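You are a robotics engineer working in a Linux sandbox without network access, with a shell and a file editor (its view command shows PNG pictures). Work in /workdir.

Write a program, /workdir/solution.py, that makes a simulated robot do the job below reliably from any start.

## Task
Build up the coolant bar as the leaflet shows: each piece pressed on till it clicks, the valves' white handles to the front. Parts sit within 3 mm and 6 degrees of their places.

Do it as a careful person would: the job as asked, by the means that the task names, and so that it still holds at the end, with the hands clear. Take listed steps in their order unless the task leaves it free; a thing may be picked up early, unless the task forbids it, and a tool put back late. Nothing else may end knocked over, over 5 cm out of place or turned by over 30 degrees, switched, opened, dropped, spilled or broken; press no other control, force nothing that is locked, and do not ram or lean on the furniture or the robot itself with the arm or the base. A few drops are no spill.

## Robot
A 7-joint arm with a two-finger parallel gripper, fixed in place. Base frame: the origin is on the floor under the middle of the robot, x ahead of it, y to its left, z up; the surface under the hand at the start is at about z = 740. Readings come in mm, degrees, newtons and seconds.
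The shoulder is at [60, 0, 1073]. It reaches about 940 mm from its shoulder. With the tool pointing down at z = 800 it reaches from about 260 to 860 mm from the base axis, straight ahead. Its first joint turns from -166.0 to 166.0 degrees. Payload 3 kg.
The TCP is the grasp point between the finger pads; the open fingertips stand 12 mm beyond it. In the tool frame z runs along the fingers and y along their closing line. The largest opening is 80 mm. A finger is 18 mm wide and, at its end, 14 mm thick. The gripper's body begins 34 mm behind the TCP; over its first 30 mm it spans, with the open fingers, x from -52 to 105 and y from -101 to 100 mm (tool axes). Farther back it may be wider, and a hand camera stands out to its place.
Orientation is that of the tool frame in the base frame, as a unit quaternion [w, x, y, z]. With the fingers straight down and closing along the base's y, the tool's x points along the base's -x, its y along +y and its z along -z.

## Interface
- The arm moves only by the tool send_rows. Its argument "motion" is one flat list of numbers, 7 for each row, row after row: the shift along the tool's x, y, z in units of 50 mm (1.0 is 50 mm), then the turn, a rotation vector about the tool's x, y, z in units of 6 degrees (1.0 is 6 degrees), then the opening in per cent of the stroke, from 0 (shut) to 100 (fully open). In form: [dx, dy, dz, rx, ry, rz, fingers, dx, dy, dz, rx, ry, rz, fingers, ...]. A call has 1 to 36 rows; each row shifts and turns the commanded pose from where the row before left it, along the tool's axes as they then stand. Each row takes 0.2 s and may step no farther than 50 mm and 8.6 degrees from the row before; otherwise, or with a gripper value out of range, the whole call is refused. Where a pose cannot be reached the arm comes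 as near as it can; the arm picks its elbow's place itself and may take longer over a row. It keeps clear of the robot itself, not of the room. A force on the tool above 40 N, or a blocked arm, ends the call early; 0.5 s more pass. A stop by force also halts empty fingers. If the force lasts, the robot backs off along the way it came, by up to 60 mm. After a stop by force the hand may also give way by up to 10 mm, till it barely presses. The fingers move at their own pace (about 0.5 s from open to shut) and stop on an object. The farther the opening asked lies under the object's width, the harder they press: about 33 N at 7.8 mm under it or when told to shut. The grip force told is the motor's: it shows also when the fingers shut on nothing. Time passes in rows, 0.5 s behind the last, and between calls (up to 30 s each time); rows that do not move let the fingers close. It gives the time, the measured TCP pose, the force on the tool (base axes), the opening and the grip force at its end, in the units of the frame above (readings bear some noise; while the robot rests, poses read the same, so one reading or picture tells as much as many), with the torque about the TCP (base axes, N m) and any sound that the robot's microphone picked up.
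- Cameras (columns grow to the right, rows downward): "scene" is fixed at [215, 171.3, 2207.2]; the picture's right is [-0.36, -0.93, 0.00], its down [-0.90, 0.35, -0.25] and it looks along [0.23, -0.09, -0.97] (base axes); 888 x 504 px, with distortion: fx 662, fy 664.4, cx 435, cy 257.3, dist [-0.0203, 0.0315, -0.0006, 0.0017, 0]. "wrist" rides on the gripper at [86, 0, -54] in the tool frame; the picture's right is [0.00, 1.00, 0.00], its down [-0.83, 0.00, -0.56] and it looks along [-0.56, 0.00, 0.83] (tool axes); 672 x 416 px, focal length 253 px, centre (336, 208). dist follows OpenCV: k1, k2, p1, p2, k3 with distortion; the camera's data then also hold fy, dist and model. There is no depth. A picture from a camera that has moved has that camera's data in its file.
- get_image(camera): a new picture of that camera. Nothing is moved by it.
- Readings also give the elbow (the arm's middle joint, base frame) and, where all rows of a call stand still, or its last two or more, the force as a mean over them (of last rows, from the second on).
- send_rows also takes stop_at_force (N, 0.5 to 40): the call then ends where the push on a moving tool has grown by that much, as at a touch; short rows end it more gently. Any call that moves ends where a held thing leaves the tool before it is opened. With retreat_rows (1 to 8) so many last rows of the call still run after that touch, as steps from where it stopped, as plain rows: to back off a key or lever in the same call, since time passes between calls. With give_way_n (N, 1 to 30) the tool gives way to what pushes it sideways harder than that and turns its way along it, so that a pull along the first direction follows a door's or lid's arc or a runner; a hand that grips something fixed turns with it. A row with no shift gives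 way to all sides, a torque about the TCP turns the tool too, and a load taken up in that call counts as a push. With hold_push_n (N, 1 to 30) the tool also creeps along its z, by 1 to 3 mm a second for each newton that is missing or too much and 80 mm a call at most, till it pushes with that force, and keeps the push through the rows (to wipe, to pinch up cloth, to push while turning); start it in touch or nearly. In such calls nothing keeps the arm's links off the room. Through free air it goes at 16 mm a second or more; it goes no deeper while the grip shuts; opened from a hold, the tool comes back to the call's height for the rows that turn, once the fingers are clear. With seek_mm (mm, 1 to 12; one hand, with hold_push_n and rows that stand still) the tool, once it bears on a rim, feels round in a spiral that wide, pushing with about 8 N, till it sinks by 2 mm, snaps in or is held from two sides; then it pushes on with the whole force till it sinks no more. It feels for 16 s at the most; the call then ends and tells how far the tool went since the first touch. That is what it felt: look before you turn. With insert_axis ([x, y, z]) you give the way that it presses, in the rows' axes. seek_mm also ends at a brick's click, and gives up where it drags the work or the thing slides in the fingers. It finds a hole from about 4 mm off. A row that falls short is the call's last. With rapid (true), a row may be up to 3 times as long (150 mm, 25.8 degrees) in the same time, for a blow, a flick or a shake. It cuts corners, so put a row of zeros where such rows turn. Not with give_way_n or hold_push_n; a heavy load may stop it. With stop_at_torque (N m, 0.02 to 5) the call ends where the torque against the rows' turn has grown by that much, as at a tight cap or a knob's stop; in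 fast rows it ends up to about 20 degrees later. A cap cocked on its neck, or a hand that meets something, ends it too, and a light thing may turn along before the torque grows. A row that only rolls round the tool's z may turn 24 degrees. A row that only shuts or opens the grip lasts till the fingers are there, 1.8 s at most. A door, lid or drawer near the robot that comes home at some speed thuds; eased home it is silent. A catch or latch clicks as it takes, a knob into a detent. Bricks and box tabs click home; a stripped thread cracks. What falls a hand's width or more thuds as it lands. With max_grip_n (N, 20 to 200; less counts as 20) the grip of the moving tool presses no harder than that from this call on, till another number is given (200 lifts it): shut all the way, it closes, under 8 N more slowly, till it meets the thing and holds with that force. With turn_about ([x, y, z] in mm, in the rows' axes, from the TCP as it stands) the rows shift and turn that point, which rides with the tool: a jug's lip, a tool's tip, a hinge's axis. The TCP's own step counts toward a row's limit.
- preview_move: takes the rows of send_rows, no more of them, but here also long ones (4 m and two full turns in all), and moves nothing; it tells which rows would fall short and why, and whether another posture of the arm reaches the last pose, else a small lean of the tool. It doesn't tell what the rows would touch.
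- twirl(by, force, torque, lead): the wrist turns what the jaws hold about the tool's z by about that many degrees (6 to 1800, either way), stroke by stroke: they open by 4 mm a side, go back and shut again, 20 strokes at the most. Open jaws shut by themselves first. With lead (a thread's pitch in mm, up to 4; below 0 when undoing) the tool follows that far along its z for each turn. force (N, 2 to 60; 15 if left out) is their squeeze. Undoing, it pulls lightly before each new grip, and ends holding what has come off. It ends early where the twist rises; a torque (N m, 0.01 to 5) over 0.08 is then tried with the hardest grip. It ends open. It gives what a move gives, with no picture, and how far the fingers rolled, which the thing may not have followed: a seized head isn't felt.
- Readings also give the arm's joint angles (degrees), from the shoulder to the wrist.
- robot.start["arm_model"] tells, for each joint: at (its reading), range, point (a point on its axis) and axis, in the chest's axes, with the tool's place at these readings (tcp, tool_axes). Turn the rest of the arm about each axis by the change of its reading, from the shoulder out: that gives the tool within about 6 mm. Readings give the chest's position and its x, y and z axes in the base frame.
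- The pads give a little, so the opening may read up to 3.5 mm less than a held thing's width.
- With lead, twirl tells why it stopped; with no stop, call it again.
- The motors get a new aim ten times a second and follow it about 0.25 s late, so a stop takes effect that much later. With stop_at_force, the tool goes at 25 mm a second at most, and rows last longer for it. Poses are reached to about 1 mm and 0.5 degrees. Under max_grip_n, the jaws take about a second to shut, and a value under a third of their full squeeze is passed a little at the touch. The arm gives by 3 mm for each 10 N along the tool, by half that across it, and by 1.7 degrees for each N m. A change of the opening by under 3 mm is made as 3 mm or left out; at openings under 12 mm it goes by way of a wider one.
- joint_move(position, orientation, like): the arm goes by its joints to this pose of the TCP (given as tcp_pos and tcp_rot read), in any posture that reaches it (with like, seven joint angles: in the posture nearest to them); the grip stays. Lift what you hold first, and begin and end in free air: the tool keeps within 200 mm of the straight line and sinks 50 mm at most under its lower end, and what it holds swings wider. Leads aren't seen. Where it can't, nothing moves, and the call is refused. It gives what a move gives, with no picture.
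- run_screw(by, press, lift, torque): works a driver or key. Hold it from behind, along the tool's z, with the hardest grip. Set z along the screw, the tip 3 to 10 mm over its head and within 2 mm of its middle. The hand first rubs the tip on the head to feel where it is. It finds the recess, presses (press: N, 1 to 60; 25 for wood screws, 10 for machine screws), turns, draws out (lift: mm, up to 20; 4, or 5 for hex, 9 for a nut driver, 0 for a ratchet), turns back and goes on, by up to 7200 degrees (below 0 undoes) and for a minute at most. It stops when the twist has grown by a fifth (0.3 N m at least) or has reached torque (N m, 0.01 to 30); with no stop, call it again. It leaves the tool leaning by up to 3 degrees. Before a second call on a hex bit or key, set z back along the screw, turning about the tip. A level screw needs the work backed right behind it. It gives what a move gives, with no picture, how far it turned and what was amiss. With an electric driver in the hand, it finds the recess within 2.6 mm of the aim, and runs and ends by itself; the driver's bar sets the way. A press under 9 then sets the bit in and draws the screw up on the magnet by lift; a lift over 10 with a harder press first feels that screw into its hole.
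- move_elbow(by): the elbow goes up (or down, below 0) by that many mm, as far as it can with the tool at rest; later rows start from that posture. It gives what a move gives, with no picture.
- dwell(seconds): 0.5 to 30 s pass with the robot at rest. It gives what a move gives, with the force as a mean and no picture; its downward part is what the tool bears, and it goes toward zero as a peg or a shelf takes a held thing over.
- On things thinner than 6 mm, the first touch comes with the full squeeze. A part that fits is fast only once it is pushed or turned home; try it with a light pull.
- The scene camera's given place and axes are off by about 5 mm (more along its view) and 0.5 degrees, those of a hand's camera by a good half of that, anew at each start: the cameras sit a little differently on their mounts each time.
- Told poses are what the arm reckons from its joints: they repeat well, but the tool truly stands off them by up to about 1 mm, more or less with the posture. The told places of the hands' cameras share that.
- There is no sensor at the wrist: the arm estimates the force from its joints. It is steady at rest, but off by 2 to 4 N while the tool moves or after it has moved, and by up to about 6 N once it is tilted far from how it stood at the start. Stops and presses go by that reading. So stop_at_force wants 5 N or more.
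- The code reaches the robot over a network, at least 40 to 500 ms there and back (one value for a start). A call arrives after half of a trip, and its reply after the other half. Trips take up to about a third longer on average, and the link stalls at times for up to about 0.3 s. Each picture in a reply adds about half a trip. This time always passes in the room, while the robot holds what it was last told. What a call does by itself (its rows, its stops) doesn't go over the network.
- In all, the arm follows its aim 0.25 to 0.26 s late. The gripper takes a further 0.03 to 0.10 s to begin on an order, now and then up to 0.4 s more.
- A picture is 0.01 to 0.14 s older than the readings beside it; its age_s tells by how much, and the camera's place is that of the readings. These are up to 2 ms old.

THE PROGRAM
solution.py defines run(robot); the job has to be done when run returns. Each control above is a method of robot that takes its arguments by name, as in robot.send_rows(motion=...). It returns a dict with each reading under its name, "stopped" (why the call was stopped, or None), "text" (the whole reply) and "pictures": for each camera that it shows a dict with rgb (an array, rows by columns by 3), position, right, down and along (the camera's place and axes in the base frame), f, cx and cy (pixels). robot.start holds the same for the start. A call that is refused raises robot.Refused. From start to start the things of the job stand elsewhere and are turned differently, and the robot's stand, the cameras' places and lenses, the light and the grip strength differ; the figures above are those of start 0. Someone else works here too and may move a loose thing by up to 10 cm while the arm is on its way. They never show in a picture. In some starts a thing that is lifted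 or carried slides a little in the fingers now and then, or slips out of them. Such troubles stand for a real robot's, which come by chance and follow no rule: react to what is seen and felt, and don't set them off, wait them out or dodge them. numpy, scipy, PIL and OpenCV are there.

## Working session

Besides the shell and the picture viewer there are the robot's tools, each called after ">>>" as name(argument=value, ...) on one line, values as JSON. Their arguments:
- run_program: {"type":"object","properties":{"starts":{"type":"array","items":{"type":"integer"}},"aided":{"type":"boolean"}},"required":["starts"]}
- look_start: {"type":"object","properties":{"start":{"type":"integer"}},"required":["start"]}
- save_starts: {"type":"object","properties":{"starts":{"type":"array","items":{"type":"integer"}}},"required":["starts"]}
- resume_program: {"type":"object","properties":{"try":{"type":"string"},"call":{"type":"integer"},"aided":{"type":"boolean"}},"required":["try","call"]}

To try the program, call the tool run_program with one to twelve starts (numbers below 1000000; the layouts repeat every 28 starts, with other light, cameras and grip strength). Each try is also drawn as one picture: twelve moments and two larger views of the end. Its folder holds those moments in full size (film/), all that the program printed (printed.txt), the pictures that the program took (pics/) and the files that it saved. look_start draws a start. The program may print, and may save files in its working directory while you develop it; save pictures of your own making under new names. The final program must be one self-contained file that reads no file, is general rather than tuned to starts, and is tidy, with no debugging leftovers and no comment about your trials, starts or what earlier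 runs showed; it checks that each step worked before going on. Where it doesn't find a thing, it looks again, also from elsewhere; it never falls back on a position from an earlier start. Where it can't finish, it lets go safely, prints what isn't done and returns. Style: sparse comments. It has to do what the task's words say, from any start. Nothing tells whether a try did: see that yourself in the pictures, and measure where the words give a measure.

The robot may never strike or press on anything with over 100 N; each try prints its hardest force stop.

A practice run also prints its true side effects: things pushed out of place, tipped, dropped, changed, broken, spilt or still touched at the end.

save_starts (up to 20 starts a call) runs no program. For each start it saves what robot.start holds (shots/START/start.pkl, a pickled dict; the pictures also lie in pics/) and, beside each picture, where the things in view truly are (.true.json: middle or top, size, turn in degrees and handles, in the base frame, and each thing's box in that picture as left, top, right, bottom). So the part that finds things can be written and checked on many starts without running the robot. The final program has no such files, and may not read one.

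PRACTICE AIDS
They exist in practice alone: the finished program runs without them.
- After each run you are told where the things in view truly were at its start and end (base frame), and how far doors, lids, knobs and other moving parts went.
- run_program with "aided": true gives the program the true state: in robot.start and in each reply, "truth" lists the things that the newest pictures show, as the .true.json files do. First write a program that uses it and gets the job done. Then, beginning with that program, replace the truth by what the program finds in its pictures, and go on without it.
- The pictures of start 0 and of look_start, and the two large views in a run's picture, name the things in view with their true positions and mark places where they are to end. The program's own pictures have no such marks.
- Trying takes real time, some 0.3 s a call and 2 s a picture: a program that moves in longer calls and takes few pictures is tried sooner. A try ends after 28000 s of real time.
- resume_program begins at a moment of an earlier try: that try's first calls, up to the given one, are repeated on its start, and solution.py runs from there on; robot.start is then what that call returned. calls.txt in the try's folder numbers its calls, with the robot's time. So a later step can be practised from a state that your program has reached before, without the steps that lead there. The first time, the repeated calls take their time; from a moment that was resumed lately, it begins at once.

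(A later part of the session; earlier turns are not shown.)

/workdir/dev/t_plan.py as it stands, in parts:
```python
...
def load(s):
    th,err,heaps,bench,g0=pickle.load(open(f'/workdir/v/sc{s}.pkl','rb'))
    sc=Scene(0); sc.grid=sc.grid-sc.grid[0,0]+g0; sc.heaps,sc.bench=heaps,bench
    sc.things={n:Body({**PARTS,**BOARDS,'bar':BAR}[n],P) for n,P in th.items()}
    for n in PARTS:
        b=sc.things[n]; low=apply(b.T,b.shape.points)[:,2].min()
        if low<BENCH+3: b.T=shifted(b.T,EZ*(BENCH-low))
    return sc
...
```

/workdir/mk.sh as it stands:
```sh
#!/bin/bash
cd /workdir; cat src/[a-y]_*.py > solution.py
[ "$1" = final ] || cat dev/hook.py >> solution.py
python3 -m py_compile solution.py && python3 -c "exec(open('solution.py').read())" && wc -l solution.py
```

>>> run_program(starts=[200,201,202,203,204,205,206,207,208,209,210,211], aided=false)

```text
start 200: the program ran to its end; ended at 1462 s after 931 calls; force stops 0; side effects: none; picture: runs/031_start200/film.png
truly, at the start (base frame, mm): blanking cap middle [303.0, 841.0, 752.0], turned 125.0 degrees; red valve middle [357.0, 728.0, 781.0], turned -41.0 degrees; green valve middle [214.0, 596.0, 750.0], turned -161.0 degrees; yellow valve middle [416.0, 677.0, 781.0], turned -29.0 degrees; long jointed pipe middle [798.0, 282.0, 823.0], turned -54.0 degrees; short jointed pipe middle [726.0, 442.0, 753.0], turned -31.0 degrees; medium jointed pipe middle [507.0, 363.0, 753.0], turned 113.0 degrees; jet nozzle middle [656.0, 177.0, 749.0], turned 67.0 degrees; fan nozzle middle [491.0, 428.0, 750.0], turned -124.0 degrees; rose nozzle middle [626.0, 396.0, 759.0], turned -13.0 degrees
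truly, at the end (base frame, mm): blanking cap middle [468.0, 514.0, 803.0], turned 38.0 degrees; red valve middle [417.0, 555.0, 819.0], turned -45.0 degrees; green valve middle [509.0, 463.0, 819.0], turned -44.0 degrees; yellow valve middle [555.0, 417.0, 820.0], turned -46.0 degrees; long jointed pipe middle [421.0, 560.0, 906.0], turned -108.0 degrees; short jointed pipe middle [514.0, 468.0, 863.0], turned -99.0 degrees; medium jointed pipe middle [560.0, 423.0, 885.0], turned 40.0 degrees; jet nozzle middle [421.0, 560.0, 990.0], turned -12.0 degrees; fan nozzle middle [514.0, 468.0, 901.0], turned 136.0 degrees; rose nozzle middle [561.0, 423.0, 941.0], turned -128.0 degrees
Trying again: something has been moved.
Trying again: a move was stopped: stopped in row 7: the held thing left the tool; the commanded pose is now the measured one.
The coolant bar is built.

start 201: the program ran to its end; ended at 1392 s after 732 calls; force stops 0; side effects: none; picture: runs/031_start201/film.png
truly, at the start (base frame, mm): blanking cap middle [484.0, 364.0, 752.0], turned -123.0 degrees; red valve middle [359.0, 680.0, 761.0], turned 111.0 degrees; green valve middle [285.0, 484.0, 750.0], turned -146.0 degrees; yellow valve middle [476.0, 590.0, 750.0], turned 159.0 degrees; long jointed pipe middle [789.0, 179.0, 823.0], turned -56.0 degrees; short jointed pipe middle [698.0, 310.0, 753.0], turned -175.0 degrees; medium jointed pipe middle [770.0, 9.0, 753.0], turned 179.0 degrees; jet nozzle middle [858.0, 272.0, 749.0], turned 38.0 degrees; fan nozzle middle [787.0, 305.0, 750.0], turned -52.0 degrees; rose nozzle middle [520.0, 227.0, 759.0], turned -151.0 degrees; valve board middle [324.0, 625.0, 751.0], turned -44.0 degrees
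truly, at the end (base frame, mm): blanking cap middle [504.0, 408.0, 803.0], turned 59.0 degrees; red valve middle [452.0, 449.0, 819.0], turned -45.0 degrees; green valve middle [544.0, 357.0, 820.0], turned -44.0 degrees; yellow valve middle [590.0, 311.0, 819.0], turned -44.0 degrees; long jointed pipe middle [458.0, 454.0, 906.0], turned 151.0 degrees; short jointed pipe middle [550.0, 363.0, 863.0], turned -91.0 degrees; medium jointed pipe middle [596.0, 316.0, 885.0], turned -46.0 degrees; jet nozzle middle [458.0, 454.0, 989.0], turned -50.0 degrees; fan nozzle middle [551.0, 363.0, 901.0], turned 134.0 degrees; rose nozzle middle [596.0, 316.0, 940.0], turned -109.0 degrees
The coolant bar is built.

start 202: the program ran to its end; ended at 1294 s after 863 calls; force stops 0; side effects: none; picture: runs/031_start202/film.png
truly, at the start (base frame, mm): blanking cap middle [607.0, -397.0, 752.0], turned 163.0 degrees; red valve middle [629.0, -306.0, 765.0], turned 103.0 degrees; green valve middle [474.0, -183.0, 750.0], turned 149.0 degrees; yellow valve middle [566.0, -355.0, 781.0], turned -137.0 degrees; long jointed pipe middle [170.0, -634.0, 823.0], turned -133.0 degrees; short jointed pipe middle [50.0, -552.0, 753.0], turned 149.0 degrees; medium jointed pipe middle [329.0, -361.0, 753.0], turned 114.0 degrees; jet nozzle middle [224.0, -522.0, 749.0], turned 132.0 degrees; fan nozzle middle [397.0, -518.0, 750.0], turned -88.0 degrees; rose nozzle middle [279.0, -586.0, 759.0], turned -124.0 degrees; pipe board middle [141.0, -606.0, 751.0], turned -133.0 degrees
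truly, at the end (base frame, mm): blanking cap middle [408.0, -433.0, 803.0], turned -165.0 degrees; red valve middle [449.0, -382.0, 819.0], turned -135.0 degrees; green valve middle [357.0, -474.0, 820.0], turned -134.0 degrees; yellow valve middle [311.0, -519.0, 819.0], turned -136.0 degrees; long jointed pipe middle [454.0, -387.0, 906.0], turned -49.0 degrees; short jointed pipe middle [363.0, -480.0, 863.0], turned -135.0 degrees; medium jointed pipe middle [317.0, -525.0, 885.0], turned -175.0 degrees; jet nozzle middle [454.0, -387.0, 990.0], turned -90.0 degrees; fan nozzle middle [363.0, -480.0, 902.0], turned -136.0 degrees; rose nozzle middle [317.0, -525.0, 940.0], turned -95.0 degrees
Trying again: a move was stopped: stopped in row 6: the held thing left the tool; the commanded pose is now the measured one.
The coolant bar is built.

start 203: the program ran to its end; ended at 1046 s after 682 calls; force stops 0; side effects: none; picture: runs/031_start203/film.png
truly, at the start (base frame, mm): blanking cap middle [367.0, 725.0, 752.0], turned 81.0 degrees; red valve middle [88.0, 791.0, 781.0], turned -22.0 degrees; green valve middle [127.0, 689.0, 781.0], turned -34.0 degrees; yellow valve middle [160.0, 762.0, 781.0], turned -10.0 degrees; long jointed pipe middle [702.0, 412.0, 823.0], turned -47.0 degrees; short jointed pipe middle [734.0, 263.0, 753.0], turned -55.0 degrees; medium jointed pipe middle [542.0, 529.0, 753.0], turned 108.0 degrees; jet nozzle middle [632.0, 570.0, 749.0], turned 26.0 degrees; fan nozzle middle [503.0, 297.0, 750.0], turned -76.0 degrees; rose nozzle middle [812.0, 354.0, 755.0], turned 64.0 degrees; valve board middle [111.0, 747.0, 751.0], turned -22.0 degrees
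truly, at the end (base frame, mm): blanking cap middle [362.0, 620.0, 803.0], turned 55.0 degrees; red valve middle [311.0, 661.0, 819.0], turned -45.0 degrees; green valve middle [403.0, 569.0, 819.0], turned -45.0 degrees; yellow valve middle [449.0, 523.0, 820.0], turned -45.0 degrees; long jointed pipe middle [316.0, 666.0, 906.0], turned -34.0 degrees; short jointed pipe middle [409.0, 575.0, 863.0], turned -28.0 degrees; medium jointed pipe middle [455.0, 528.0, 885.0], turned -49.0 degrees; jet nozzle middle [316.0, 666.0, 990.0], turned -30.0 degrees; fan nozzle middle [409.0, 575.0, 901.0], turned 135.0 degrees; rose nozzle middle [455.0, 529.0, 941.0], turned 173.0 degrees
The coolant bar is built.

start 204: the program ran to its end; ended at 1367 s after 962 calls; force stops 1, the hardest at 40 N; side effects: none; picture: runs/031_start204/film.png
truly, at the start (base frame, mm): blanking cap middle [325.0, 803.0, 752.0], turned -67.0 degrees; red valve middle [374.0, 743.0, 764.0], turned 35.0 degrees; green valve middle [283.0, 551.0, 750.0], turned -38.0 degrees; yellow valve middle [376.0, 691.0, 781.0], turned -52.0 degrees; long jointed pipe middle [848.0, 292.0, 823.0], turned -44.0 degrees; short jointed pipe middle [805.0, 257.0, 765.0], turned -167.0 degrees; medium jointed pipe middle [593.0, 274.0, 753.0], turned -39.0 degrees; jet nozzle middle [612.0, 444.0, 749.0], turned 122.0 degrees; fan nozzle middle [491.0, 369.0, 750.0], turned -153.0 degrees; rose nozzle middle [787.0, 153.0, 756.0], turned -50.0 degrees
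truly, at the end (base frame, mm): blanking cap middle [504.0, 479.0, 803.0], turned -173.0 degrees; red valve middle [452.0, 519.0, 819.0], turned -46.0 degrees; green valve middle [544.0, 427.0, 819.0], turned -44.0 degrees; yellow valve middle [590.0, 381.0, 819.0], turned -45.0 degrees; long jointed pipe middle [458.0, 525.0, 906.0], turned 122.0 degrees; short jointed pipe middle [550.0, 432.0, 863.0], turned 180.0 degrees; medium jointed pipe middle [596.0, 387.0, 885.0], turned -44.0 degrees; jet nozzle middle [459.0, 526.0, 990.0], turned -75.0 degrees; fan nozzle middle [550.0, 432.0, 901.0], turned -45.0 degrees; rose nozzle middle [597.0, 387.0, 941.0], turned 151.0 degrees
Trying again: a move was stopped: stopped in row 2: the force on the tool passed its limit at 40 N (the readings are from after the stop); the commanded pose is now the measured one.
Trying again: a move was stopped: the held thing left the tool; the commanded pose is now the measured one.
Trying again: a move was stopped: the held thing left the tool; the commanded pose is now the measured one.
The coolant bar is built.

start 205: the program ran to its end; ended at 1291 s after 800 calls; force stops 0; side effects: none; picture: runs/031_start205/film.png
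truly, at the start (base frame, mm): blanking cap middle [880.0, 311.0, 752.0], turned 122.0 degrees; red valve middle [694.0, 162.0, 781.0], turned -127.0 degrees; green valve middle [563.0, 154.0, 761.0], turned -86.0 degrees; yellow valve middle [635.0, 103.0, 765.0], turned 163.0 degrees; long jointed pipe middle [759.0, -341.0, 823.0], turned -87.0 degrees; short jointed pipe middle [797.0, -485.0, 753.0], turned 14.0 degrees; medium jointed pipe middle [692.0, -203.0, 753.0], turned -119.0 degrees; jet nozzle middle [838.0, -240.0, 749.0], turned -62.0 degrees; fan nozzle middle [803.0, -119.0, 750.0], turned 88.0 degrees; rose nozzle middle [561.0, -439.0, 759.0], turned -80.0 degrees
truly, at the end (base frame, mm): blanking cap middle [745.0, -18.0, 803.0], turned 115.0 degrees; red valve middle [737.0, 47.0, 819.0], turned -88.0 degrees; green valve middle [737.0, -82.0, 820.0], turned -91.0 degrees; yellow valve middle [737.0, -148.0, 819.0], turned -90.0 degrees; long jointed pipe middle [745.0, 47.0, 906.0], turned -99.0 degrees; short jointed pipe middle [745.0, -83.0, 864.0], turned -120.0 degrees; medium jointed pipe middle [745.0, -147.0, 885.0], turned -49.0 degrees; jet nozzle middle [745.0, 47.0, 990.0], turned -143.0 degrees; fan nozzle middle [745.0, -83.0, 903.0], turned 88.0 degrees; rose nozzle middle [745.0, -147.0, 940.0], turned 168.0 degrees
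The coolant bar is built.

start 206: the program ran to its end; ended at 1102 s after 682 calls; force stops 0; side effects: none; picture: runs/031_start206/film.png
truly, at the start (base frame, mm): blanking cap middle [215.0, 786.0, 752.0], turned -96.0 degrees; red valve middle [215.0, 632.0, 765.0], turned -117.0 degrees; green valve middle [227.0, 526.0, 781.0], turned -54.0 degrees; yellow valve middle [283.0, 583.0, 781.0], turned -30.0 degrees; long jointed pipe middle [718.0, 279.0, 823.0], turned -45.0 degrees; short jointed pipe middle [539.0, 272.0, 753.0], turned -51.0 degrees; medium jointed pipe middle [561.0, 312.0, 757.0], turned -150.0 degrees; jet nozzle middle [827.0, 201.0, 749.0], turned -154.0 degrees; fan nozzle middle [772.0, 151.0, 750.0], turned -155.0 degrees; rose nozzle middle [626.0, 166.0, 759.0], turned 99.0 degrees
truly, at the end (base frame, mm): blanking cap middle [433.0, 479.0, 803.0], turned 145.0 degrees; red valve middle [382.0, 519.0, 819.0], turned -44.0 degrees; green valve middle [474.0, 427.0, 820.0], turned -42.0 degrees; yellow valve middle [520.0, 381.0, 819.0], turned -44.0 degrees; long jointed pipe middle [387.0, 525.0, 906.0], turned -89.0 degrees; short jointed pipe middle [479.0, 433.0, 863.0], turned -69.0 degrees; medium jointed pipe middle [525.0, 387.0, 885.0], turned -123.0 degrees; jet nozzle middle [387.0, 525.0, 989.0], turned -38.0 degrees; fan nozzle middle [479.0, 434.0, 902.0], turned 135.0 degrees; rose nozzle middle [525.0, 387.0, 940.0], turned -47.0 degrees
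The coolant bar is built.

start 207: the program ran to its end; ended at 1149 s after 743 calls; force stops 0; side effects: none; picture: runs/031_start207/film.png
truly, at the start (base frame, mm): blanking cap middle [329.0, 588.0, 752.0], turned 149.0 degrees; red valve middle [349.0, 806.0, 781.0], turned -64.0 degrees; green valve middle [267.0, 697.0, 757.0], turned -116.0 degrees; yellow valve middle [384.0, 737.0, 781.0], turned -52.0 degrees; long jointed pipe middle [725.0, 288.0, 823.0], turned -47.0 degrees; short jointed pipe middle [629.0, 186.0, 753.0], turned 96.0 degrees; medium jointed pipe middle [552.0, 582.0, 753.0], turned -35.0 degrees; jet nozzle middle [630.0, 366.0, 754.0], turned 44.0 degrees; fan nozzle middle [851.0, 237.0, 750.0], turned -138.0 degrees; rose nozzle middle [771.0, 103.0, 759.0], turned 16.0 degrees
truly, at the end (base frame, mm): blanking cap middle [504.0, 550.0, 803.0], turned 90.0 degrees; red valve middle [452.0, 590.0, 819.0], turned -46.0 degrees; green valve middle [544.0, 498.0, 819.0], turned -44.0 degrees; yellow valve middle [590.0, 452.0, 820.0], turned -45.0 degrees; long jointed pipe middle [457.0, 596.0, 906.0], turned -141.0 degrees; short jointed pipe middle [549.0, 504.0, 863.0], turned -163.0 degrees; medium jointed pipe middle [596.0, 459.0, 885.0], turned -107.0 degrees; jet nozzle middle [456.0, 596.0, 990.0], turned -107.0 degrees; fan nozzle middle [549.0, 504.0, 901.0], turned 135.0 degrees; rose nozzle middle [596.0, 459.0, 941.0], turned 150.0 degrees
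The coolant bar is built.

start 208: the program ran to its end; ended at 1049 s after 687 calls; force stops 0; side effects: none; picture: runs/031_start208/film.png
truly, at the start (base frame, mm): blanking cap middle [441.0, 540.0, 752.0], turned 63.0 degrees; red valve middle [307.0, 671.0, 761.0], turned 151.0 degrees; green valve middle [202.0, 574.0, 750.0], turned 163.0 degrees; yellow valve middle [347.0, 581.0, 781.0], turned -65.0 degrees; long jointed pipe middle [871.0, 252.0, 823.0], turned -42.0 degrees; short jointed pipe middle [630.0, 185.0, 753.0], turned -164.0 degrees; medium jointed pipe middle [803.0, 256.0, 765.0], turned 90.0 degrees; jet nozzle middle [553.0, 494.0, 749.0], turned 91.0 degrees; fan nozzle middle [436.0, 395.0, 750.0], turned 130.0 degrees; rose nozzle middle [607.0, 232.0, 759.0], turned 155.0 degrees; valve board middle [307.0, 612.0, 751.0], turned -77.0 degrees
truly, at the end (base frame, mm): blanking cap middle [539.0, 444.0, 803.0], turned -17.0 degrees; red valve middle [488.0, 484.0, 819.0], turned -45.0 degrees; green valve middle [579.0, 392.0, 819.0], turned -46.0 degrees; yellow valve middle [626.0, 346.0, 819.0], turned -43.0 degrees; long jointed pipe middle [493.0, 490.0, 906.0], turned -50.0 degrees; short jointed pipe middle [584.0, 398.0, 863.0], turned -61.0 degrees; medium jointed pipe middle [632.0, 352.0, 885.0], turned -79.0 degrees; jet nozzle middle [494.0, 489.0, 989.0], turned -15.0 degrees; fan nozzle middle [584.0, 398.0, 901.0], turned 134.0 degrees; rose nozzle middle [632.0, 351.0, 940.0], turned -149.0 degrees
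The coolant bar is built.

start 209: the program ran to its end; ended at 1111 s after 772 calls; force stops 0; side effects: none; picture: runs/031_start209/film.png
truly, at the start (base frame, mm): blanking cap middle [661.0, 329.0, 752.0], turned -112.0 degrees; red valve middle [701.0, 499.0, 765.0], turned -130.0 degrees; green valve middle [483.0, 499.0, 750.0], turned 114.0 degrees; yellow valve middle [689.0, 440.0, 781.0], turned -89.0 degrees; long jointed pipe middle [739.0, -79.0, 823.0], turned -85.0 degrees; short jointed pipe middle [500.0, -55.0, 753.0], turned -99.0 degrees; medium jointed pipe middle [818.0, -169.0, 753.0], turned 36.0 degrees; jet nozzle middle [578.0, -191.0, 749.0], turned -100.0 degrees; fan nozzle middle [525.0, 228.0, 750.0], turned 97.0 degrees; rose nozzle middle [601.0, -17.0, 759.0], turned -4.0 degrees
truly, at the end (base frame, mm): blanking cap middle [595.0, 282.0, 803.0], turned -140.0 degrees; red valve middle [587.0, 347.0, 819.0], turned -88.0 degrees; green valve middle [587.0, 218.0, 819.0], turned -91.0 degrees; yellow valve middle [587.0, 153.0, 819.0], turned -92.0 degrees; long jointed pipe middle [595.0, 347.0, 906.0], turned 74.0 degrees; short jointed pipe middle [595.0, 217.0, 863.0], turned -71.0 degrees; medium jointed pipe middle [595.0, 152.0, 885.0], turned -83.0 degrees; jet nozzle middle [595.0, 348.0, 990.0], turned 65.0 degrees; fan nozzle middle [594.0, 217.0, 902.0], turned 90.0 degrees; rose nozzle middle [595.0, 152.0, 941.0], turned 21.0 degrees
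Trying again: a move was stopped: the held thing left the tool; the commanded pose is now the measured one.
The coolant bar is built.

start 210: the program ran to its end; ended at 1772 s after 953 calls; force stops 0; side effects: none; picture: runs/031_start210/film.png
truly, at the start (base frame, mm): blanking cap middle [401.0, 570.0, 764.0], turned -16.0 degrees; red valve middle [328.0, 663.0, 781.0], turned -17.0 degrees; green valve middle [375.0, 514.0, 754.0], turned -31.0 degrees; yellow valve middle [403.0, 641.0, 781.0], turned -5.0 degrees; long jointed pipe middle [800.0, 229.0, 823.0], turned -19.0 degrees; short jointed pipe middle [751.0, 417.0, 753.0], turned -63.0 degrees; medium jointed pipe middle [625.0, 226.0, 753.0], turned -12.0 degrees; jet nozzle middle [622.0, 469.0, 749.0], turned 114.0 degrees; fan nozzle middle [665.0, 227.0, 752.0], turned 19.0 degrees; rose nozzle middle [545.0, 299.0, 759.0], turned 8.0 degrees; valve board middle [355.0, 622.0, 751.0], turned -17.0 degrees
truly, at the end (base frame, mm): blanking cap middle [539.0, 444.0, 803.0], turned -62.0 degrees; red valve middle [488.0, 484.0, 819.0], turned -46.0 degrees; green valve middle [580.0, 392.0, 819.0], turned -46.0 degrees; yellow valve middle [625.0, 346.0, 819.0], turned -45.0 degrees; long jointed pipe middle [494.0, 489.0, 906.0], turned -72.0 degrees; short jointed pipe middle [586.0, 398.0, 863.0], turned 63.0 degrees; medium jointed pipe middle [631.0, 352.0, 885.0], turned -87.0 degrees; jet nozzle middle [494.0, 489.0, 990.0], turned -45.0 degrees; fan nozzle middle [585.0, 398.0, 902.0], turned 134.0 degrees; rose nozzle middle [631.0, 352.0, 940.0], turned -60.0 degrees
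Trying again: the cap is not where it was.
Trying again: the cap is not where it was.
Trying again: a move was stopped: stopped in row 6: the held thing left the tool; the commanded pose is now the measured one.
The coolant bar is built.

start 211: the program ran to its end; ended at 2034 s after 1058 calls; force stops 0; side effects: none; picture: runs/031_start211/film.png
truly, at the start (base frame, mm): blanking cap middle [642.0, 29.0, 752.0], turned 71.0 degrees; red valve middle [681.0, 226.0, 781.0], turned -64.0 degrees; green valve middle [462.0, 116.0, 750.0], turned -179.0 degrees; yellow valve middle [701.0, 163.0, 765.0], turned -169.0 degrees; long jointed pipe middle [653.0, -426.0, 823.0], turned -91.0 degrees; short jointed pipe middle [566.0, -328.0, 765.0], turned -138.0 degrees; medium jointed pipe middle [652.0, -261.0, 753.0], turned 136.0 degrees; jet nozzle middle [534.0, -267.0, 749.0], turned 11.0 degrees; fan nozzle middle [493.0, -467.0, 750.0], turned -9.0 degrees; rose nozzle middle [730.0, -495.0, 759.0], turned 144.0 degrees; pipe board middle [613.0, -426.0, 751.0], turned -91.0 degrees
truly, at the end (base frame, mm): blanking cap middle [595.0, -117.0, 803.0], turned 11.0 degrees; red valve middle [587.0, -53.0, 819.0], turned -88.0 degrees; green valve middle [587.0, -183.0, 819.0], turned -89.0 degrees; yellow valve middle [587.0, -248.0, 819.0], turned -88.0 degrees; long jointed pipe middle [595.0, -53.0, 906.0], turned -87.0 degrees; short jointed pipe middle [595.0, -183.0, 864.0], turned -127.0 degrees; medium jointed pipe middle [595.0, -248.0, 885.0], turned 95.0 degrees; jet nozzle middle [595.0, -52.0, 990.0], turned -15.0 degrees; fan nozzle middle [594.0, -183.0, 902.0], turned 90.0 degrees; rose nozzle middle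 [595.0, -248.0, 941.0], turned -86.0 degrees
Trying again: the red valve did not click.
The coolant bar is built.
```

```bash
cd /workdir; ls runs/031_start204 runs/031_start204/pics | head -30; cat runs/031_start204/printed.txt; cat dev/pics.py; grep -n -v "send_rows$\|get_image$\|joint_move$\|dwell$" runs/031_start204/calls.txt | head
```

```text
runs/031_start204:
calls.txt
film
film.png
pics
printed.txt
solution.py

runs/031_start204/pics:
000_scene.json
000_scene.png
000_wrist.json
000_wrist.png
003_wrist.json
003_wrist.png
007_wrist.json
007_wrist.png
010_wrist.json
010_wrist.png
018_wrist.json
018_wrist.png
025_wrist.json
025_wrist.png
029_wrist.json
029_wrist.png
036_wrist.json
036_wrist.png
041_wrist.json
041_wrist.png
045_wrist.json
Trying again: a move was stopped: stopped in row 2: the force on the tool passed its limit at 40 N (the readings are from after the stop); the commanded pose is now the measured one.
Trying again: a move was stopped: the held thing left the tool; the commanded pose is now the measured one.
Trying again: a move was stopped: the held thing left the tool; the commanded pose is now the measured one.
The coolant bar is built.
import sys,cv2,numpy as np
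run=sys.argv[1]; cols=int(sys.argv[2]); ims=[]
for n in sys.argv[3:]:
    im=cv2.imread(f'/workdir/runs/{run}/pics/{int(n):03d}_wrist.png'); cv2.putText(im,n,(5,25),0,0.8,(255,255,255),2); ims.append(im)
while len(ims)%cols: ims.append(0*ims[0])
cv2.imwrite('/workdir/v/m.png',np.vstack([np.hstack(ims[i:i+cols]) for i in range(0,len(ims),cols)]))
```

View /workdir/runs/031_start204/film.png

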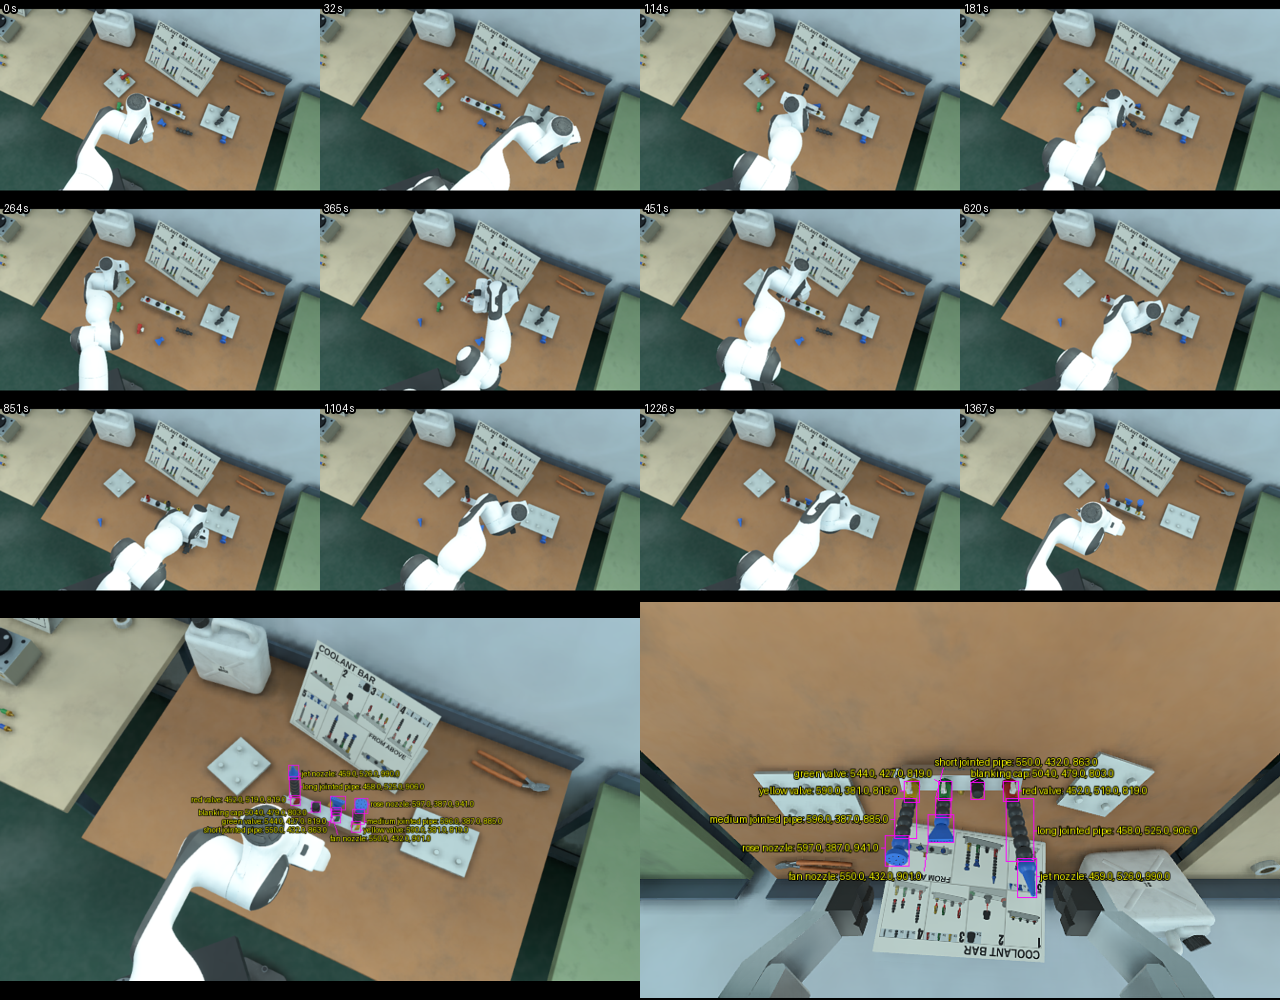

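```bash
cd /workdir; head -3 runs/031_start204/calls.txt; python3 - <<'EOF'
import json,glob,numpy as np
calls=[l.split() for l in open('/workdir/runs/031_start204/calls.txt') if l[0].isdigit()]
s=''
for c in calls[:480]:
    if c[3]=='get_image':
        f=f'/workdir/runs/031_start204/pics/{int(c[0]):03d}_wrist.json'
        d=json.load(open(f)); print(c[0],c[1],s,np.round(d['position']),np.round(d['along'],1)); s=''
    else: s+=c[3][0]
EOF
```

```text
1 1.9 s joint_move
2 2.9 s dwell
3 3.0 s get_image
3 3.0 jd [ 320.  287. 1131.] [ 0.4  0.4 -0.8]Traceback (most recent call last):
  File "<stdin>", line 7, in <module>
FileNotFoundError: [Errno 2] No such file or directory: '/workdir/runs/031_start204/pics/006_wrist.json'
```

```bash
cd /workdir; ls runs/031_start204/pics | grep png | tr '\n' ' '; echo; python3 - <<'EOF'
import json,glob,numpy as np,os
calls=[l.split() for l in open('/workdir/runs/031_start204/calls.txt') if l[0].isdigit()]
s=''
for c in calls[:480]:
    if c[3]=='get_image':
        f=f'/workdir/runs/031_start204/pics/{int(c[0]):03d}_wrist.json'
        d=os.path.exists(f) and json.load(open(f)); print(c[0],c[1],s,d and np.round(d['position']),d and np.round(d['along'],1)); s=''
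    else: s+=c[3][0]
EOF
```

```text
000_scene.png 000_wrist.png 003_wrist.png 007_wrist.png 010_wrist.png 018_wrist.png 025_wrist.png 029_wrist.png 036_wrist.png 041_wrist.png 045_wrist.png 050_wrist.png 054_wrist.png 060_wrist.png 063_wrist.png 078_wrist.png 089_wrist.png 091_wrist.png 1004_wrist.png 1007_wrist.png 1012_wrist.png 1015_wrist.png 104_wrist.png 115_wrist.png 117_wrist.png 131_wrist.png 143_wrist.png 145_wrist.png 158_wrist.png 161_wrist.png 181_wrist.png 186_wrist.png 194_wrist.png 196_wrist.png 210_wrist.png 212_wrist.png 230_wrist.png 232_wrist.png 250_wrist.png 254_wrist.png 260_wrist.png 264_wrist.png 267_wrist.png 274_wrist.png 279_wrist.png 284_wrist.png 287_wrist.png 291_wrist.png 297_wrist.png 320_wrist.png 324_wrist.png 331_wrist.png 333_wrist.png 347_wrist.png 349_wrist.png 366_wrist.png 368_wrist.png 377_wrist.png 381_wrist.png 385_wrist.png 388_wrist.png 400_wrist.png 402_wrist.png 421_wrist.png 423_wrist.png 425_wrist.png 432_wrist.png 437_wrist.png 444_wrist.png 457_wrist.png 462_wrist.png 467_wrist.png 469_wrist.png 482_wrist.png 485_wrist.png 488_wrist.png 502_wrist.png 504_wrist.png 506_wrist.png 517_wrist.png 521_wrist.png 528_wrist.png 530_wrist.png 543_wrist.png 546_wrist.png 552_wrist.png 559_wrist.png 562_wrist.png 568_wrist.png 574_wrist.png 579_wrist.png 583_wrist.png 588_wrist.png 591_wrist.png 595_wrist.png 598_wrist.png 603_wrist.png 609_wrist.png 611_wrist.png 624_wrist.png 626_wrist.png 641_wrist.png 643_wrist.png 650_wrist.png 655_wrist.png 661_wrist.png 674_wrist.png 678_wrist.png 685_wrist.png 687_wrist.png 700_wrist.png 702_wrist.png 718_wrist.png 720_wrist.png 729_wrist.png 733_wrist.png 738_wrist.png 740_wrist.png 755_wrist.png 758_wrist.png 764_wrist.png 769_wrist.png 772_wrist.png 778_wrist.png 783_wrist.png 787_wrist.png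 790_wrist.png 794_wrist.png 799_wrist.png 804_wrist.png 808_wrist.png 812_wrist.png 816_wrist.png 818_wrist.png 832_wrist.png 834_wrist.png 849_wrist.png 861_wrist.png 865_wrist.png 871_wrist.png 873_wrist.png 887_wrist.png 889_wrist.png 905_wrist.png 907_wrist.png 909_wrist.png 917_wrist.png 921_wrist.png 927_wrist.png 929_wrist.png 940_wrist.png 942_wrist.png 957_wrist.png 959_wrist.png 961_wrist.png 972_wrist.png 976_wrist.png 981_wrist.png 985_wrist.png 990_wrist.png 994_wrist.png 999_wrist.png 
3 3.0 jd [ 320.  287. 1131.] [ 0.4  0.4 -0.8]
6 5.3 jd False False
9 8.7 jd False False
15 17.5 jjjjd False False
21 24.5 jjjjd False False
24 27.3 jd False False
30 35.1 jjjjd False False
34 70.1 jjd False False
37 73.7 jd False False
41 78.3 jjd [437. 510. 949.] [ 0.5 -0.3 -0.8]
45 82.8 jjd [412. 340. 886.] [ 0.6  0.6 -0.5]
50 119.3 sjjd [581. 364. 948.] [-0.3  0.5 -0.8]
52 120.6 s False False
65 137.1 sssssssjjjjd False False
74 177.2 sssssjjd False False
76 178.7 s False False
87 193.4 sssssssjjd False False
97 219.8 ssssjjjjd False False
99 221.3 s False False
111 237.7 sssssssjjjd False False
122 258.8 sssssjjjjd False False
124 260.1 s False False
136 274.6 sssssssjjjd False False
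138 280.4 s False False
157 299.4 ssssssssssssssssjd False False
162 305.6 jjjd False False
169 319.2 sjjjjd False False
171 320.5 s False False
184 339.1 sssssssjjjjd False False
186 344.6 s [499. 366. 884.] [ 0.   0.8 -0.6]
203 360.1 ssssssssssssssss False False
205 361.0 s False False
222 382.3 sssssssssssssjjd False False
225 385.2 jd False False
231 393.3 jjjjd False False
235 398.6 jjd False False
238 401.2 jd False False
244 409.0 jjjjd False False
248 428.2 jjd False False
253 434.4 jjjd False False
256 437.3 jd False False
260 442.8 jjd [ 330.  690. 1170.] [-0. -0. -1.]
265 452.1 sjds False False
287 476.5 sssssssssssssssssssjd [453. 400. 912.] [ 0.   0.8 -0.6]
291 481.9 jjd [334. 519. 912.] [ 0.8  0.  -0.6]
298 492.1 sjjjjd False False
300 493.7 s False False
313 509.6 sssssssjjjjd False False
315 515.3 s False False
331 529.7 sssssssssssssss [266. 531. 946.] [ 0.   0.1 -1. ]
333 530.6 s [283. 565. 898.] [ 0.   0.1 -1. ]
342 541.3 ssssjjjd False False
346 546.9 jjd False False
350 555.1 sjd False False
352 556.6 s False False
364 573.3 sssssssjjjd False False
366 579.6 s [642. 385. 766.] [-0.9  0.5 -0.1]
384 596.0 sssssssssssssssss False False
386 597.2 s False False
388 598.2 s [285. 681. 880.] [ 0.7  0.1 -0.7]
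395 606.0 ssssjd False False
400 612.5 jjjd [506. 365. 923.] [ 0.6  0.2 -0.7]
406 625.6 sjjds False False
419 640.1 ssssssssssjd False False
424 646.6 jjjd False False
428 656.1 sjd False False
430 657.6 s False False
443 678.7 sssssssjjjjd False False
446 682.8 jd False False
448 688.3 s False False
462 700.6 sssssssssssss [591. 262. 912.] [ 0.   0.8 -0.6]
464 701.6 s False False
466 702.6 s False False
477 717.4 sssssjjjjd False False
```

```bash
cd /workdir; for r in runs/030_start104 runs/031_start20[0-5]; do echo $r $(ls $r/pics | grep wrist.png | sort -n | tail -1) $(grep get_image $r/calls.txt | tail -1); done; python3 - <<'EOF'
import json,glob,numpy as np,os
calls=[l.split() for l in open('/workdir/runs/031_start204/calls.txt') if l[0].isdigit()]
pics=sorted(int(os.path.basename(f).split('_')[0]) for f in glob.glob('/workdir/runs/031_start204/pics/*_wrist.json'))[1:]
s=''; k=0
for c in calls[:320]:
    if c[3]=='get_image':
        d=json.load(open(f'/workdir/runs/031_start204/pics/{pics[k]:03d}_wrist.json')); print(c[0],pics[k],c[1],s,np.round(d['position']),np.round(d['along'],1)); s=''; k+=1
    else: s+=c[3][0]
EOF
```

```text
runs/030_start104 1020_wrist.png 965 1464.4 s get_image
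runs/031_start200 986_wrist.png 931 1462.2 s get_image
runs/031_start201 785_wrist.png 732 1391.2 s get_image
runs/031_start202 912_wrist.png 863 1293.6 s get_image
runs/031_start203 734_wrist.png 682 1045.8 s get_image
runs/031_start204 1015_wrist.png 962 1366.7 s get_image
runs/031_start205 854_wrist.png 800 1290.9 s get_image
3 3 3.0 jd [ 320.  287. 1131.] [ 0.4  0.4 -0.8]
6 7 5.3 jd [ 364.  245. 1130.] [ 0.4  0.4 -0.8]
9 10 8.7 jd [ 131.  478. 1130.] [ 0.3  0.5 -0.8]
15 18 17.5 jjjjd [ 328.  692. 1170.] [ 0. -0. -1.]
21 25 24.5 jjjjd [ 568.  451. 1170.] [ 0. -0. -1.]
24 29 27.3 jd [ 809.  210. 1171.] [ 0. -0. -1.]
30 36 35.1 jjjjd [ 597.   11. 1130.] [ 0.5  0.3 -0.8]
34 41 70.1 jjd [437. 510. 949.] [ 0.5 -0.3 -0.8]
37 45 73.7 jd [412. 340. 886.] [ 0.6  0.6 -0.5]
41 50 78.3 jjd [581. 364. 948.] [-0.3  0.5 -0.8]
45 54 82.8 jjd [551. 480. 978.] [-0.1 -0.1 -1. ]
50 60 119.3 sjjd [424. 636. 926.] [-0.3  0.6 -0.7]
52 63 120.6 s [416. 642. 868.] [-0.3  0.6 -0.7]
65 78 137.1 sssssssjjjjd [282. 418. 885.] [ 0.4 -0.2 -0.9]
74 89 177.2 sssssjjd [519. 317. 945.] [-0.2  0.3 -0.9]
76 91 178.7 s [525. 306. 887.] [-0.2  0.3 -0.9]
87 104 193.4 sssssssjjd [525. 297. 893.] [-0.3 -0.1 -0.9]
97 115 219.8 ssssjjjjd [722. 416. 927.] [-0.6  0.2 -0.8]
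99 117 221.3 s [714. 405. 870.] [-0.6  0.2 -0.8]
111 131 237.7 sssssssjjjd [174. 599. 876.] [-0.1 -0.5 -0.8]
122 143 258.8 sssssjjjjd [299. 675. 908.] [ 0.2  0.7 -0.6]
124 145 260.1 s [301. 691. 849.] [ 0.2  0.8 -0.6]
136 158 274.6 sssssssjjjd [416. 531. 896.] [ 0.7 -0.4 -0.5]
138 161 280.4 s [414. 532. 855.] [ 0.7 -0.4 -0.5]
157 181 299.4 ssssssssssssssssjd [392. 474. 884.] [ 0.8  0.  -0.6]
162 186 305.6 jjjd [499. 366. 884.] [ 0.   0.8 -0.6]
169 194 319.2 sjjjjd [328. 344. 947.] [-0. -0. -1.]
171 196 320.5 s [344. 371. 897.] [-0. -0. -1.]
184 210 339.1 sssssssjjjjd [546. 480. 858.] [-0.9  0.5  0.1]
186 212 344.6 s [545. 480. 818.] [-0.9  0.5  0.1]
203 230 360.1 ssssssssssssssss [545. 480. 792.] [-0.9  0.5  0.1]
205 232 361.0 s [545. 481. 792.] [-0.9  0.5  0.1]
222 250 382.3 sssssssssssssjjd [ 365.  244. 1131.] [ 0.4  0.4 -0.8]
225 254 385.2 jd [ 132.  477. 1130.] [ 0.3  0.5 -0.8]
231 260 393.3 jjjjd [ 330.  690. 1170.] [-0. -0. -1.]
235 264 398.6 jjd [ 570.  449. 1170.] [-0.  0. -1.]
238 267 401.2 jd [ 811.  207. 1170.] [-0.  0. -1.]
244 274 409.0 jjjjd [ 598.   10. 1131.] [ 0.5  0.3 -0.8]
248 279 428.2 jjd [392. 473. 884.] [ 0.8  0.  -0.6]
253 284 434.4 jjjd [500. 366. 884.] [ 0.   0.8 -0.6]
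256 287 437.3 jd [453. 400. 912.] [ 0.   0.8 -0.6]
260 291 442.8 jjd [334. 519. 912.] [ 0.8  0.  -0.6]
265 297 452.1 sjds [402. 484. 947.] [ 0.4  0.3 -0.9]
287 320 476.5 sssssssssssssssssssjd [334. 519. 912.] [ 0.8  0.  -0.6]
291 324 481.9 jjd [453. 400. 913.] [ 0.   0.8 -0.6]
298 331 492.1 sjjjjd [266. 531. 946.] [ 0.   0.1 -1. ]
300 333 493.7 s [283. 565. 898.] [ 0.   0.1 -1. ]
313 347 509.6 sssssssjjjjd [642. 386. 828.] [-0.9  0.5 -0.1]
315 349 515.3 s [642. 385. 790.] [-0.9  0.5 -0.1]
```

```bash
cd /workdir; sed -n 200,223p runs/031_start204/calls.txt; python3 dev/pics.py 031_start204 2 212 230 232 250 287 291
```

```text
200 357.6 s send_rows
201 358.5 s send_rows
202 359.9 s send_rows
203 360.1 s get_image
204 361.0 s send_rows
205 361.0 s get_image
206 362.1 s send_rows
207 362.8 s send_rows
208 364.0 s send_rows
209 364.9 s send_rows
210 366.1 s send_rows
211 367.1 s send_rows
212 368.0 s send_rows
213 369.0 s send_rows
214 369.9 s send_rows
215 371.1 s send_rows
216 372.3 s send_rows
217 375.7 s send_rows
218 377.0 s send_rows
219 379.1 s joint_move
220 381.2 s joint_move
221 382.2 s dwell
222 382.3 s get_image
223 384.1 s joint_move
```

View /workdir/v/m.png

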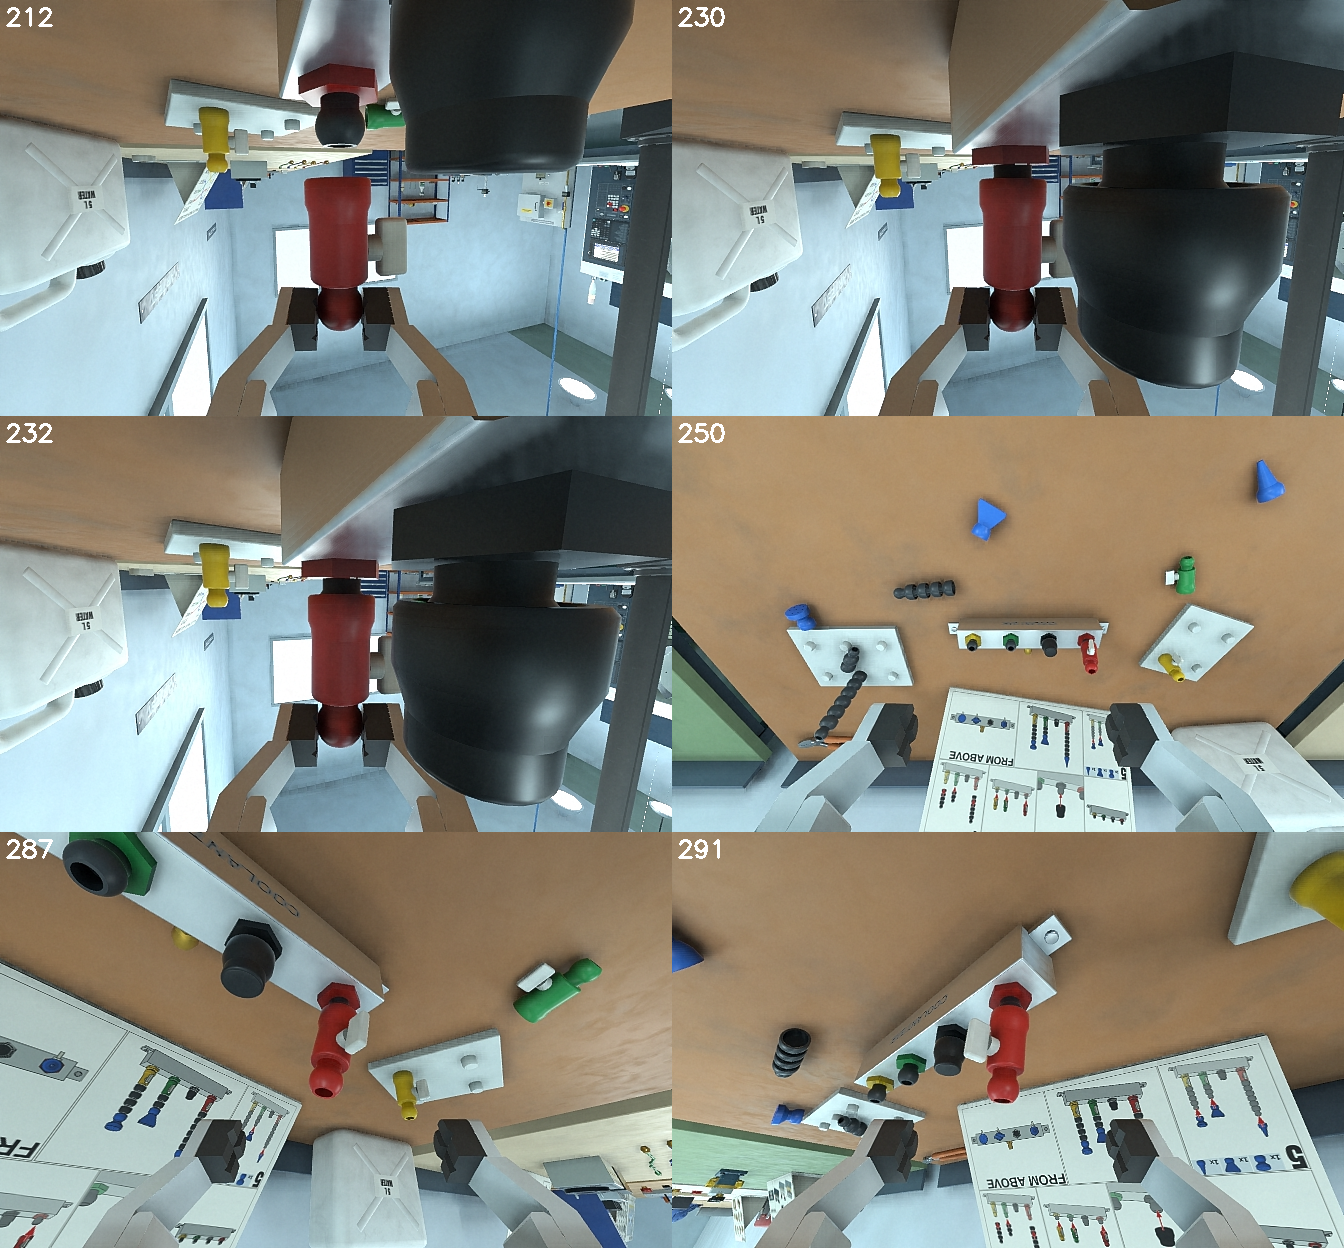

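```bash
cd /workdir; ./mk.sh
```

```text
2242 solution.py
```

>>> run_program(starts=[204,210,211], aided=true)

```text
start 204: the program ran to its end; ended at 1067 s after 739 calls; force stops 0; side effects: none; picture: runs/032_start204/film.png
truly, at the start (base frame, mm): blanking cap middle [325.0, 803.0, 752.0], turned -67.0 degrees; red valve middle [374.0, 743.0, 764.0], turned 35.0 degrees; green valve middle [283.0, 551.0, 750.0], turned -38.0 degrees; yellow valve middle [376.0, 691.0, 781.0], turned -52.0 degrees; long jointed pipe middle [848.0, 292.0, 823.0], turned -44.0 degrees; short jointed pipe middle [805.0, 257.0, 765.0], turned -167.0 degrees; medium jointed pipe middle [593.0, 274.0, 753.0], turned -39.0 degrees; jet nozzle middle [612.0, 444.0, 749.0], turned 122.0 degrees; fan nozzle middle [491.0, 369.0, 750.0], turned -153.0 degrees; rose nozzle middle [787.0, 153.0, 756.0], turned -50.0 degrees
truly, at the end (base frame, mm): blanking cap middle [504.0, 479.0, 803.0], turned 6.0 degrees; red valve middle [452.0, 519.0, 819.0], turned -46.0 degrees; green valve middle [544.0, 427.0, 819.0], turned -45.0 degrees; yellow valve middle [590.0, 381.0, 819.0], turned -46.0 degrees; long jointed pipe middle [458.0, 525.0, 906.0], turned 67.0 degrees; short jointed pipe middle [550.0, 433.0, 863.0], turned -108.0 degrees; medium jointed pipe middle [596.0, 387.0, 885.0], turned -57.0 degrees; jet nozzle middle [458.0, 525.0, 989.0], turned -61.0 degrees; fan nozzle middle [550.0, 433.0, 902.0], turned 136.0 degrees; rose nozzle middle [596.0, 386.0, 941.0], turned 151.0 degrees
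The coolant bar is built.
t 1066.5 mounted 10

start 210: the program ran to its end; ended at 1255 s after 713 calls; force stops 0; side effects: none; picture: runs/032_start210/film.png
truly, at the start (base frame, mm): blanking cap middle [401.0, 570.0, 764.0], turned -16.0 degrees; red valve middle [328.0, 663.0, 781.0], turned -17.0 degrees; green valve middle [375.0, 514.0, 754.0], turned -31.0 degrees; yellow valve middle [403.0, 641.0, 781.0], turned -5.0 degrees; long jointed pipe middle [800.0, 229.0, 823.0], turned -19.0 degrees; short jointed pipe middle [751.0, 417.0, 753.0], turned -63.0 degrees; medium jointed pipe middle [625.0, 226.0, 753.0], turned -12.0 degrees; jet nozzle middle [622.0, 469.0, 749.0], turned 114.0 degrees; fan nozzle middle [665.0, 227.0, 752.0], turned 19.0 degrees; rose nozzle middle [545.0, 299.0, 759.0], turned 8.0 degrees; valve board middle [355.0, 622.0, 751.0], turned -17.0 degrees
truly, at the end (base frame, mm): blanking cap middle [539.0, 444.0, 803.0], turned -167.0 degrees; red valve middle [487.0, 484.0, 819.0], turned -47.0 degrees; green valve middle [579.0, 392.0, 820.0], turned -47.0 degrees; yellow valve middle [625.0, 346.0, 819.0], turned -46.0 degrees; long jointed pipe middle [493.0, 490.0, 906.0], turned -37.0 degrees; short jointed pipe middle [586.0, 398.0, 864.0], turned -70.0 degrees; medium jointed pipe middle [631.0, 352.0, 885.0], turned -87.0 degrees; jet nozzle middle [493.0, 490.0, 989.0], turned -59.0 degrees; fan nozzle middle [585.0, 398.0, 902.0], turned 135.0 degrees; rose nozzle middle [631.0, 351.0, 940.0], turned -99.0 degrees
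The coolant bar is built.
t 1254.5 mounted 10

start 211: the program ran to its end; ended at 1289 s after 681 calls; force stops 0; side effects: none; picture: runs/032_start211/film.png
truly, at the start (base frame, mm): blanking cap middle [642.0, 29.0, 752.0], turned 71.0 degrees; red valve middle [681.0, 226.0, 781.0], turned -64.0 degrees; green valve middle [462.0, 116.0, 750.0], turned -179.0 degrees; yellow valve middle [701.0, 163.0, 765.0], turned -169.0 degrees; long jointed pipe middle [653.0, -426.0, 823.0], turned -91.0 degrees; short jointed pipe middle [566.0, -328.0, 765.0], turned -138.0 degrees; medium jointed pipe middle [652.0, -261.0, 753.0], turned 136.0 degrees; jet nozzle middle [534.0, -267.0, 749.0], turned 11.0 degrees; fan nozzle middle [493.0, -467.0, 750.0], turned -9.0 degrees; rose nozzle middle [730.0, -495.0, 759.0], turned 144.0 degrees; pipe board middle [613.0, -426.0, 751.0], turned -91.0 degrees
truly, at the end (base frame, mm): blanking cap middle [595.0, -117.0, 803.0], turned -120.0 degrees; red valve middle [587.0, -52.0, 819.0], turned -91.0 degrees; green valve middle [587.0, -182.0, 820.0], turned -92.0 degrees; yellow valve middle [587.0, -247.0, 819.0], turned -89.0 degrees; long jointed pipe middle [595.0, -52.0, 906.0], turned 141.0 degrees; short jointed pipe middle [596.0, -182.0, 864.0], turned -144.0 degrees; medium jointed pipe middle [595.0, -247.0, 885.0], turned 95.0 degrees; jet nozzle middle [594.0, -52.0, 990.0], turned -15.0 degrees; fan nozzle middle [595.0, -183.0, 901.0], turned 88.0 degrees; rose nozzle middle [595.0, -247.0, 941.0], turned -88.0 degrees
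The coolant bar is built.
t 1287.8 mounted 10
```

```bash
cd /workdir; cat > solution.py <<'EOF'
def run(robot):
    print(robot.start["text"][:900])
    r = robot.get_image(camera="wrist")
    print([(t["name"], t["centre"], t.get("tilt"), t.get("yaw")) for t in r.get("truth", []) if "red" in t["name"] or "cap" in t["name"]])
EOF
```

```text
(no output)
```

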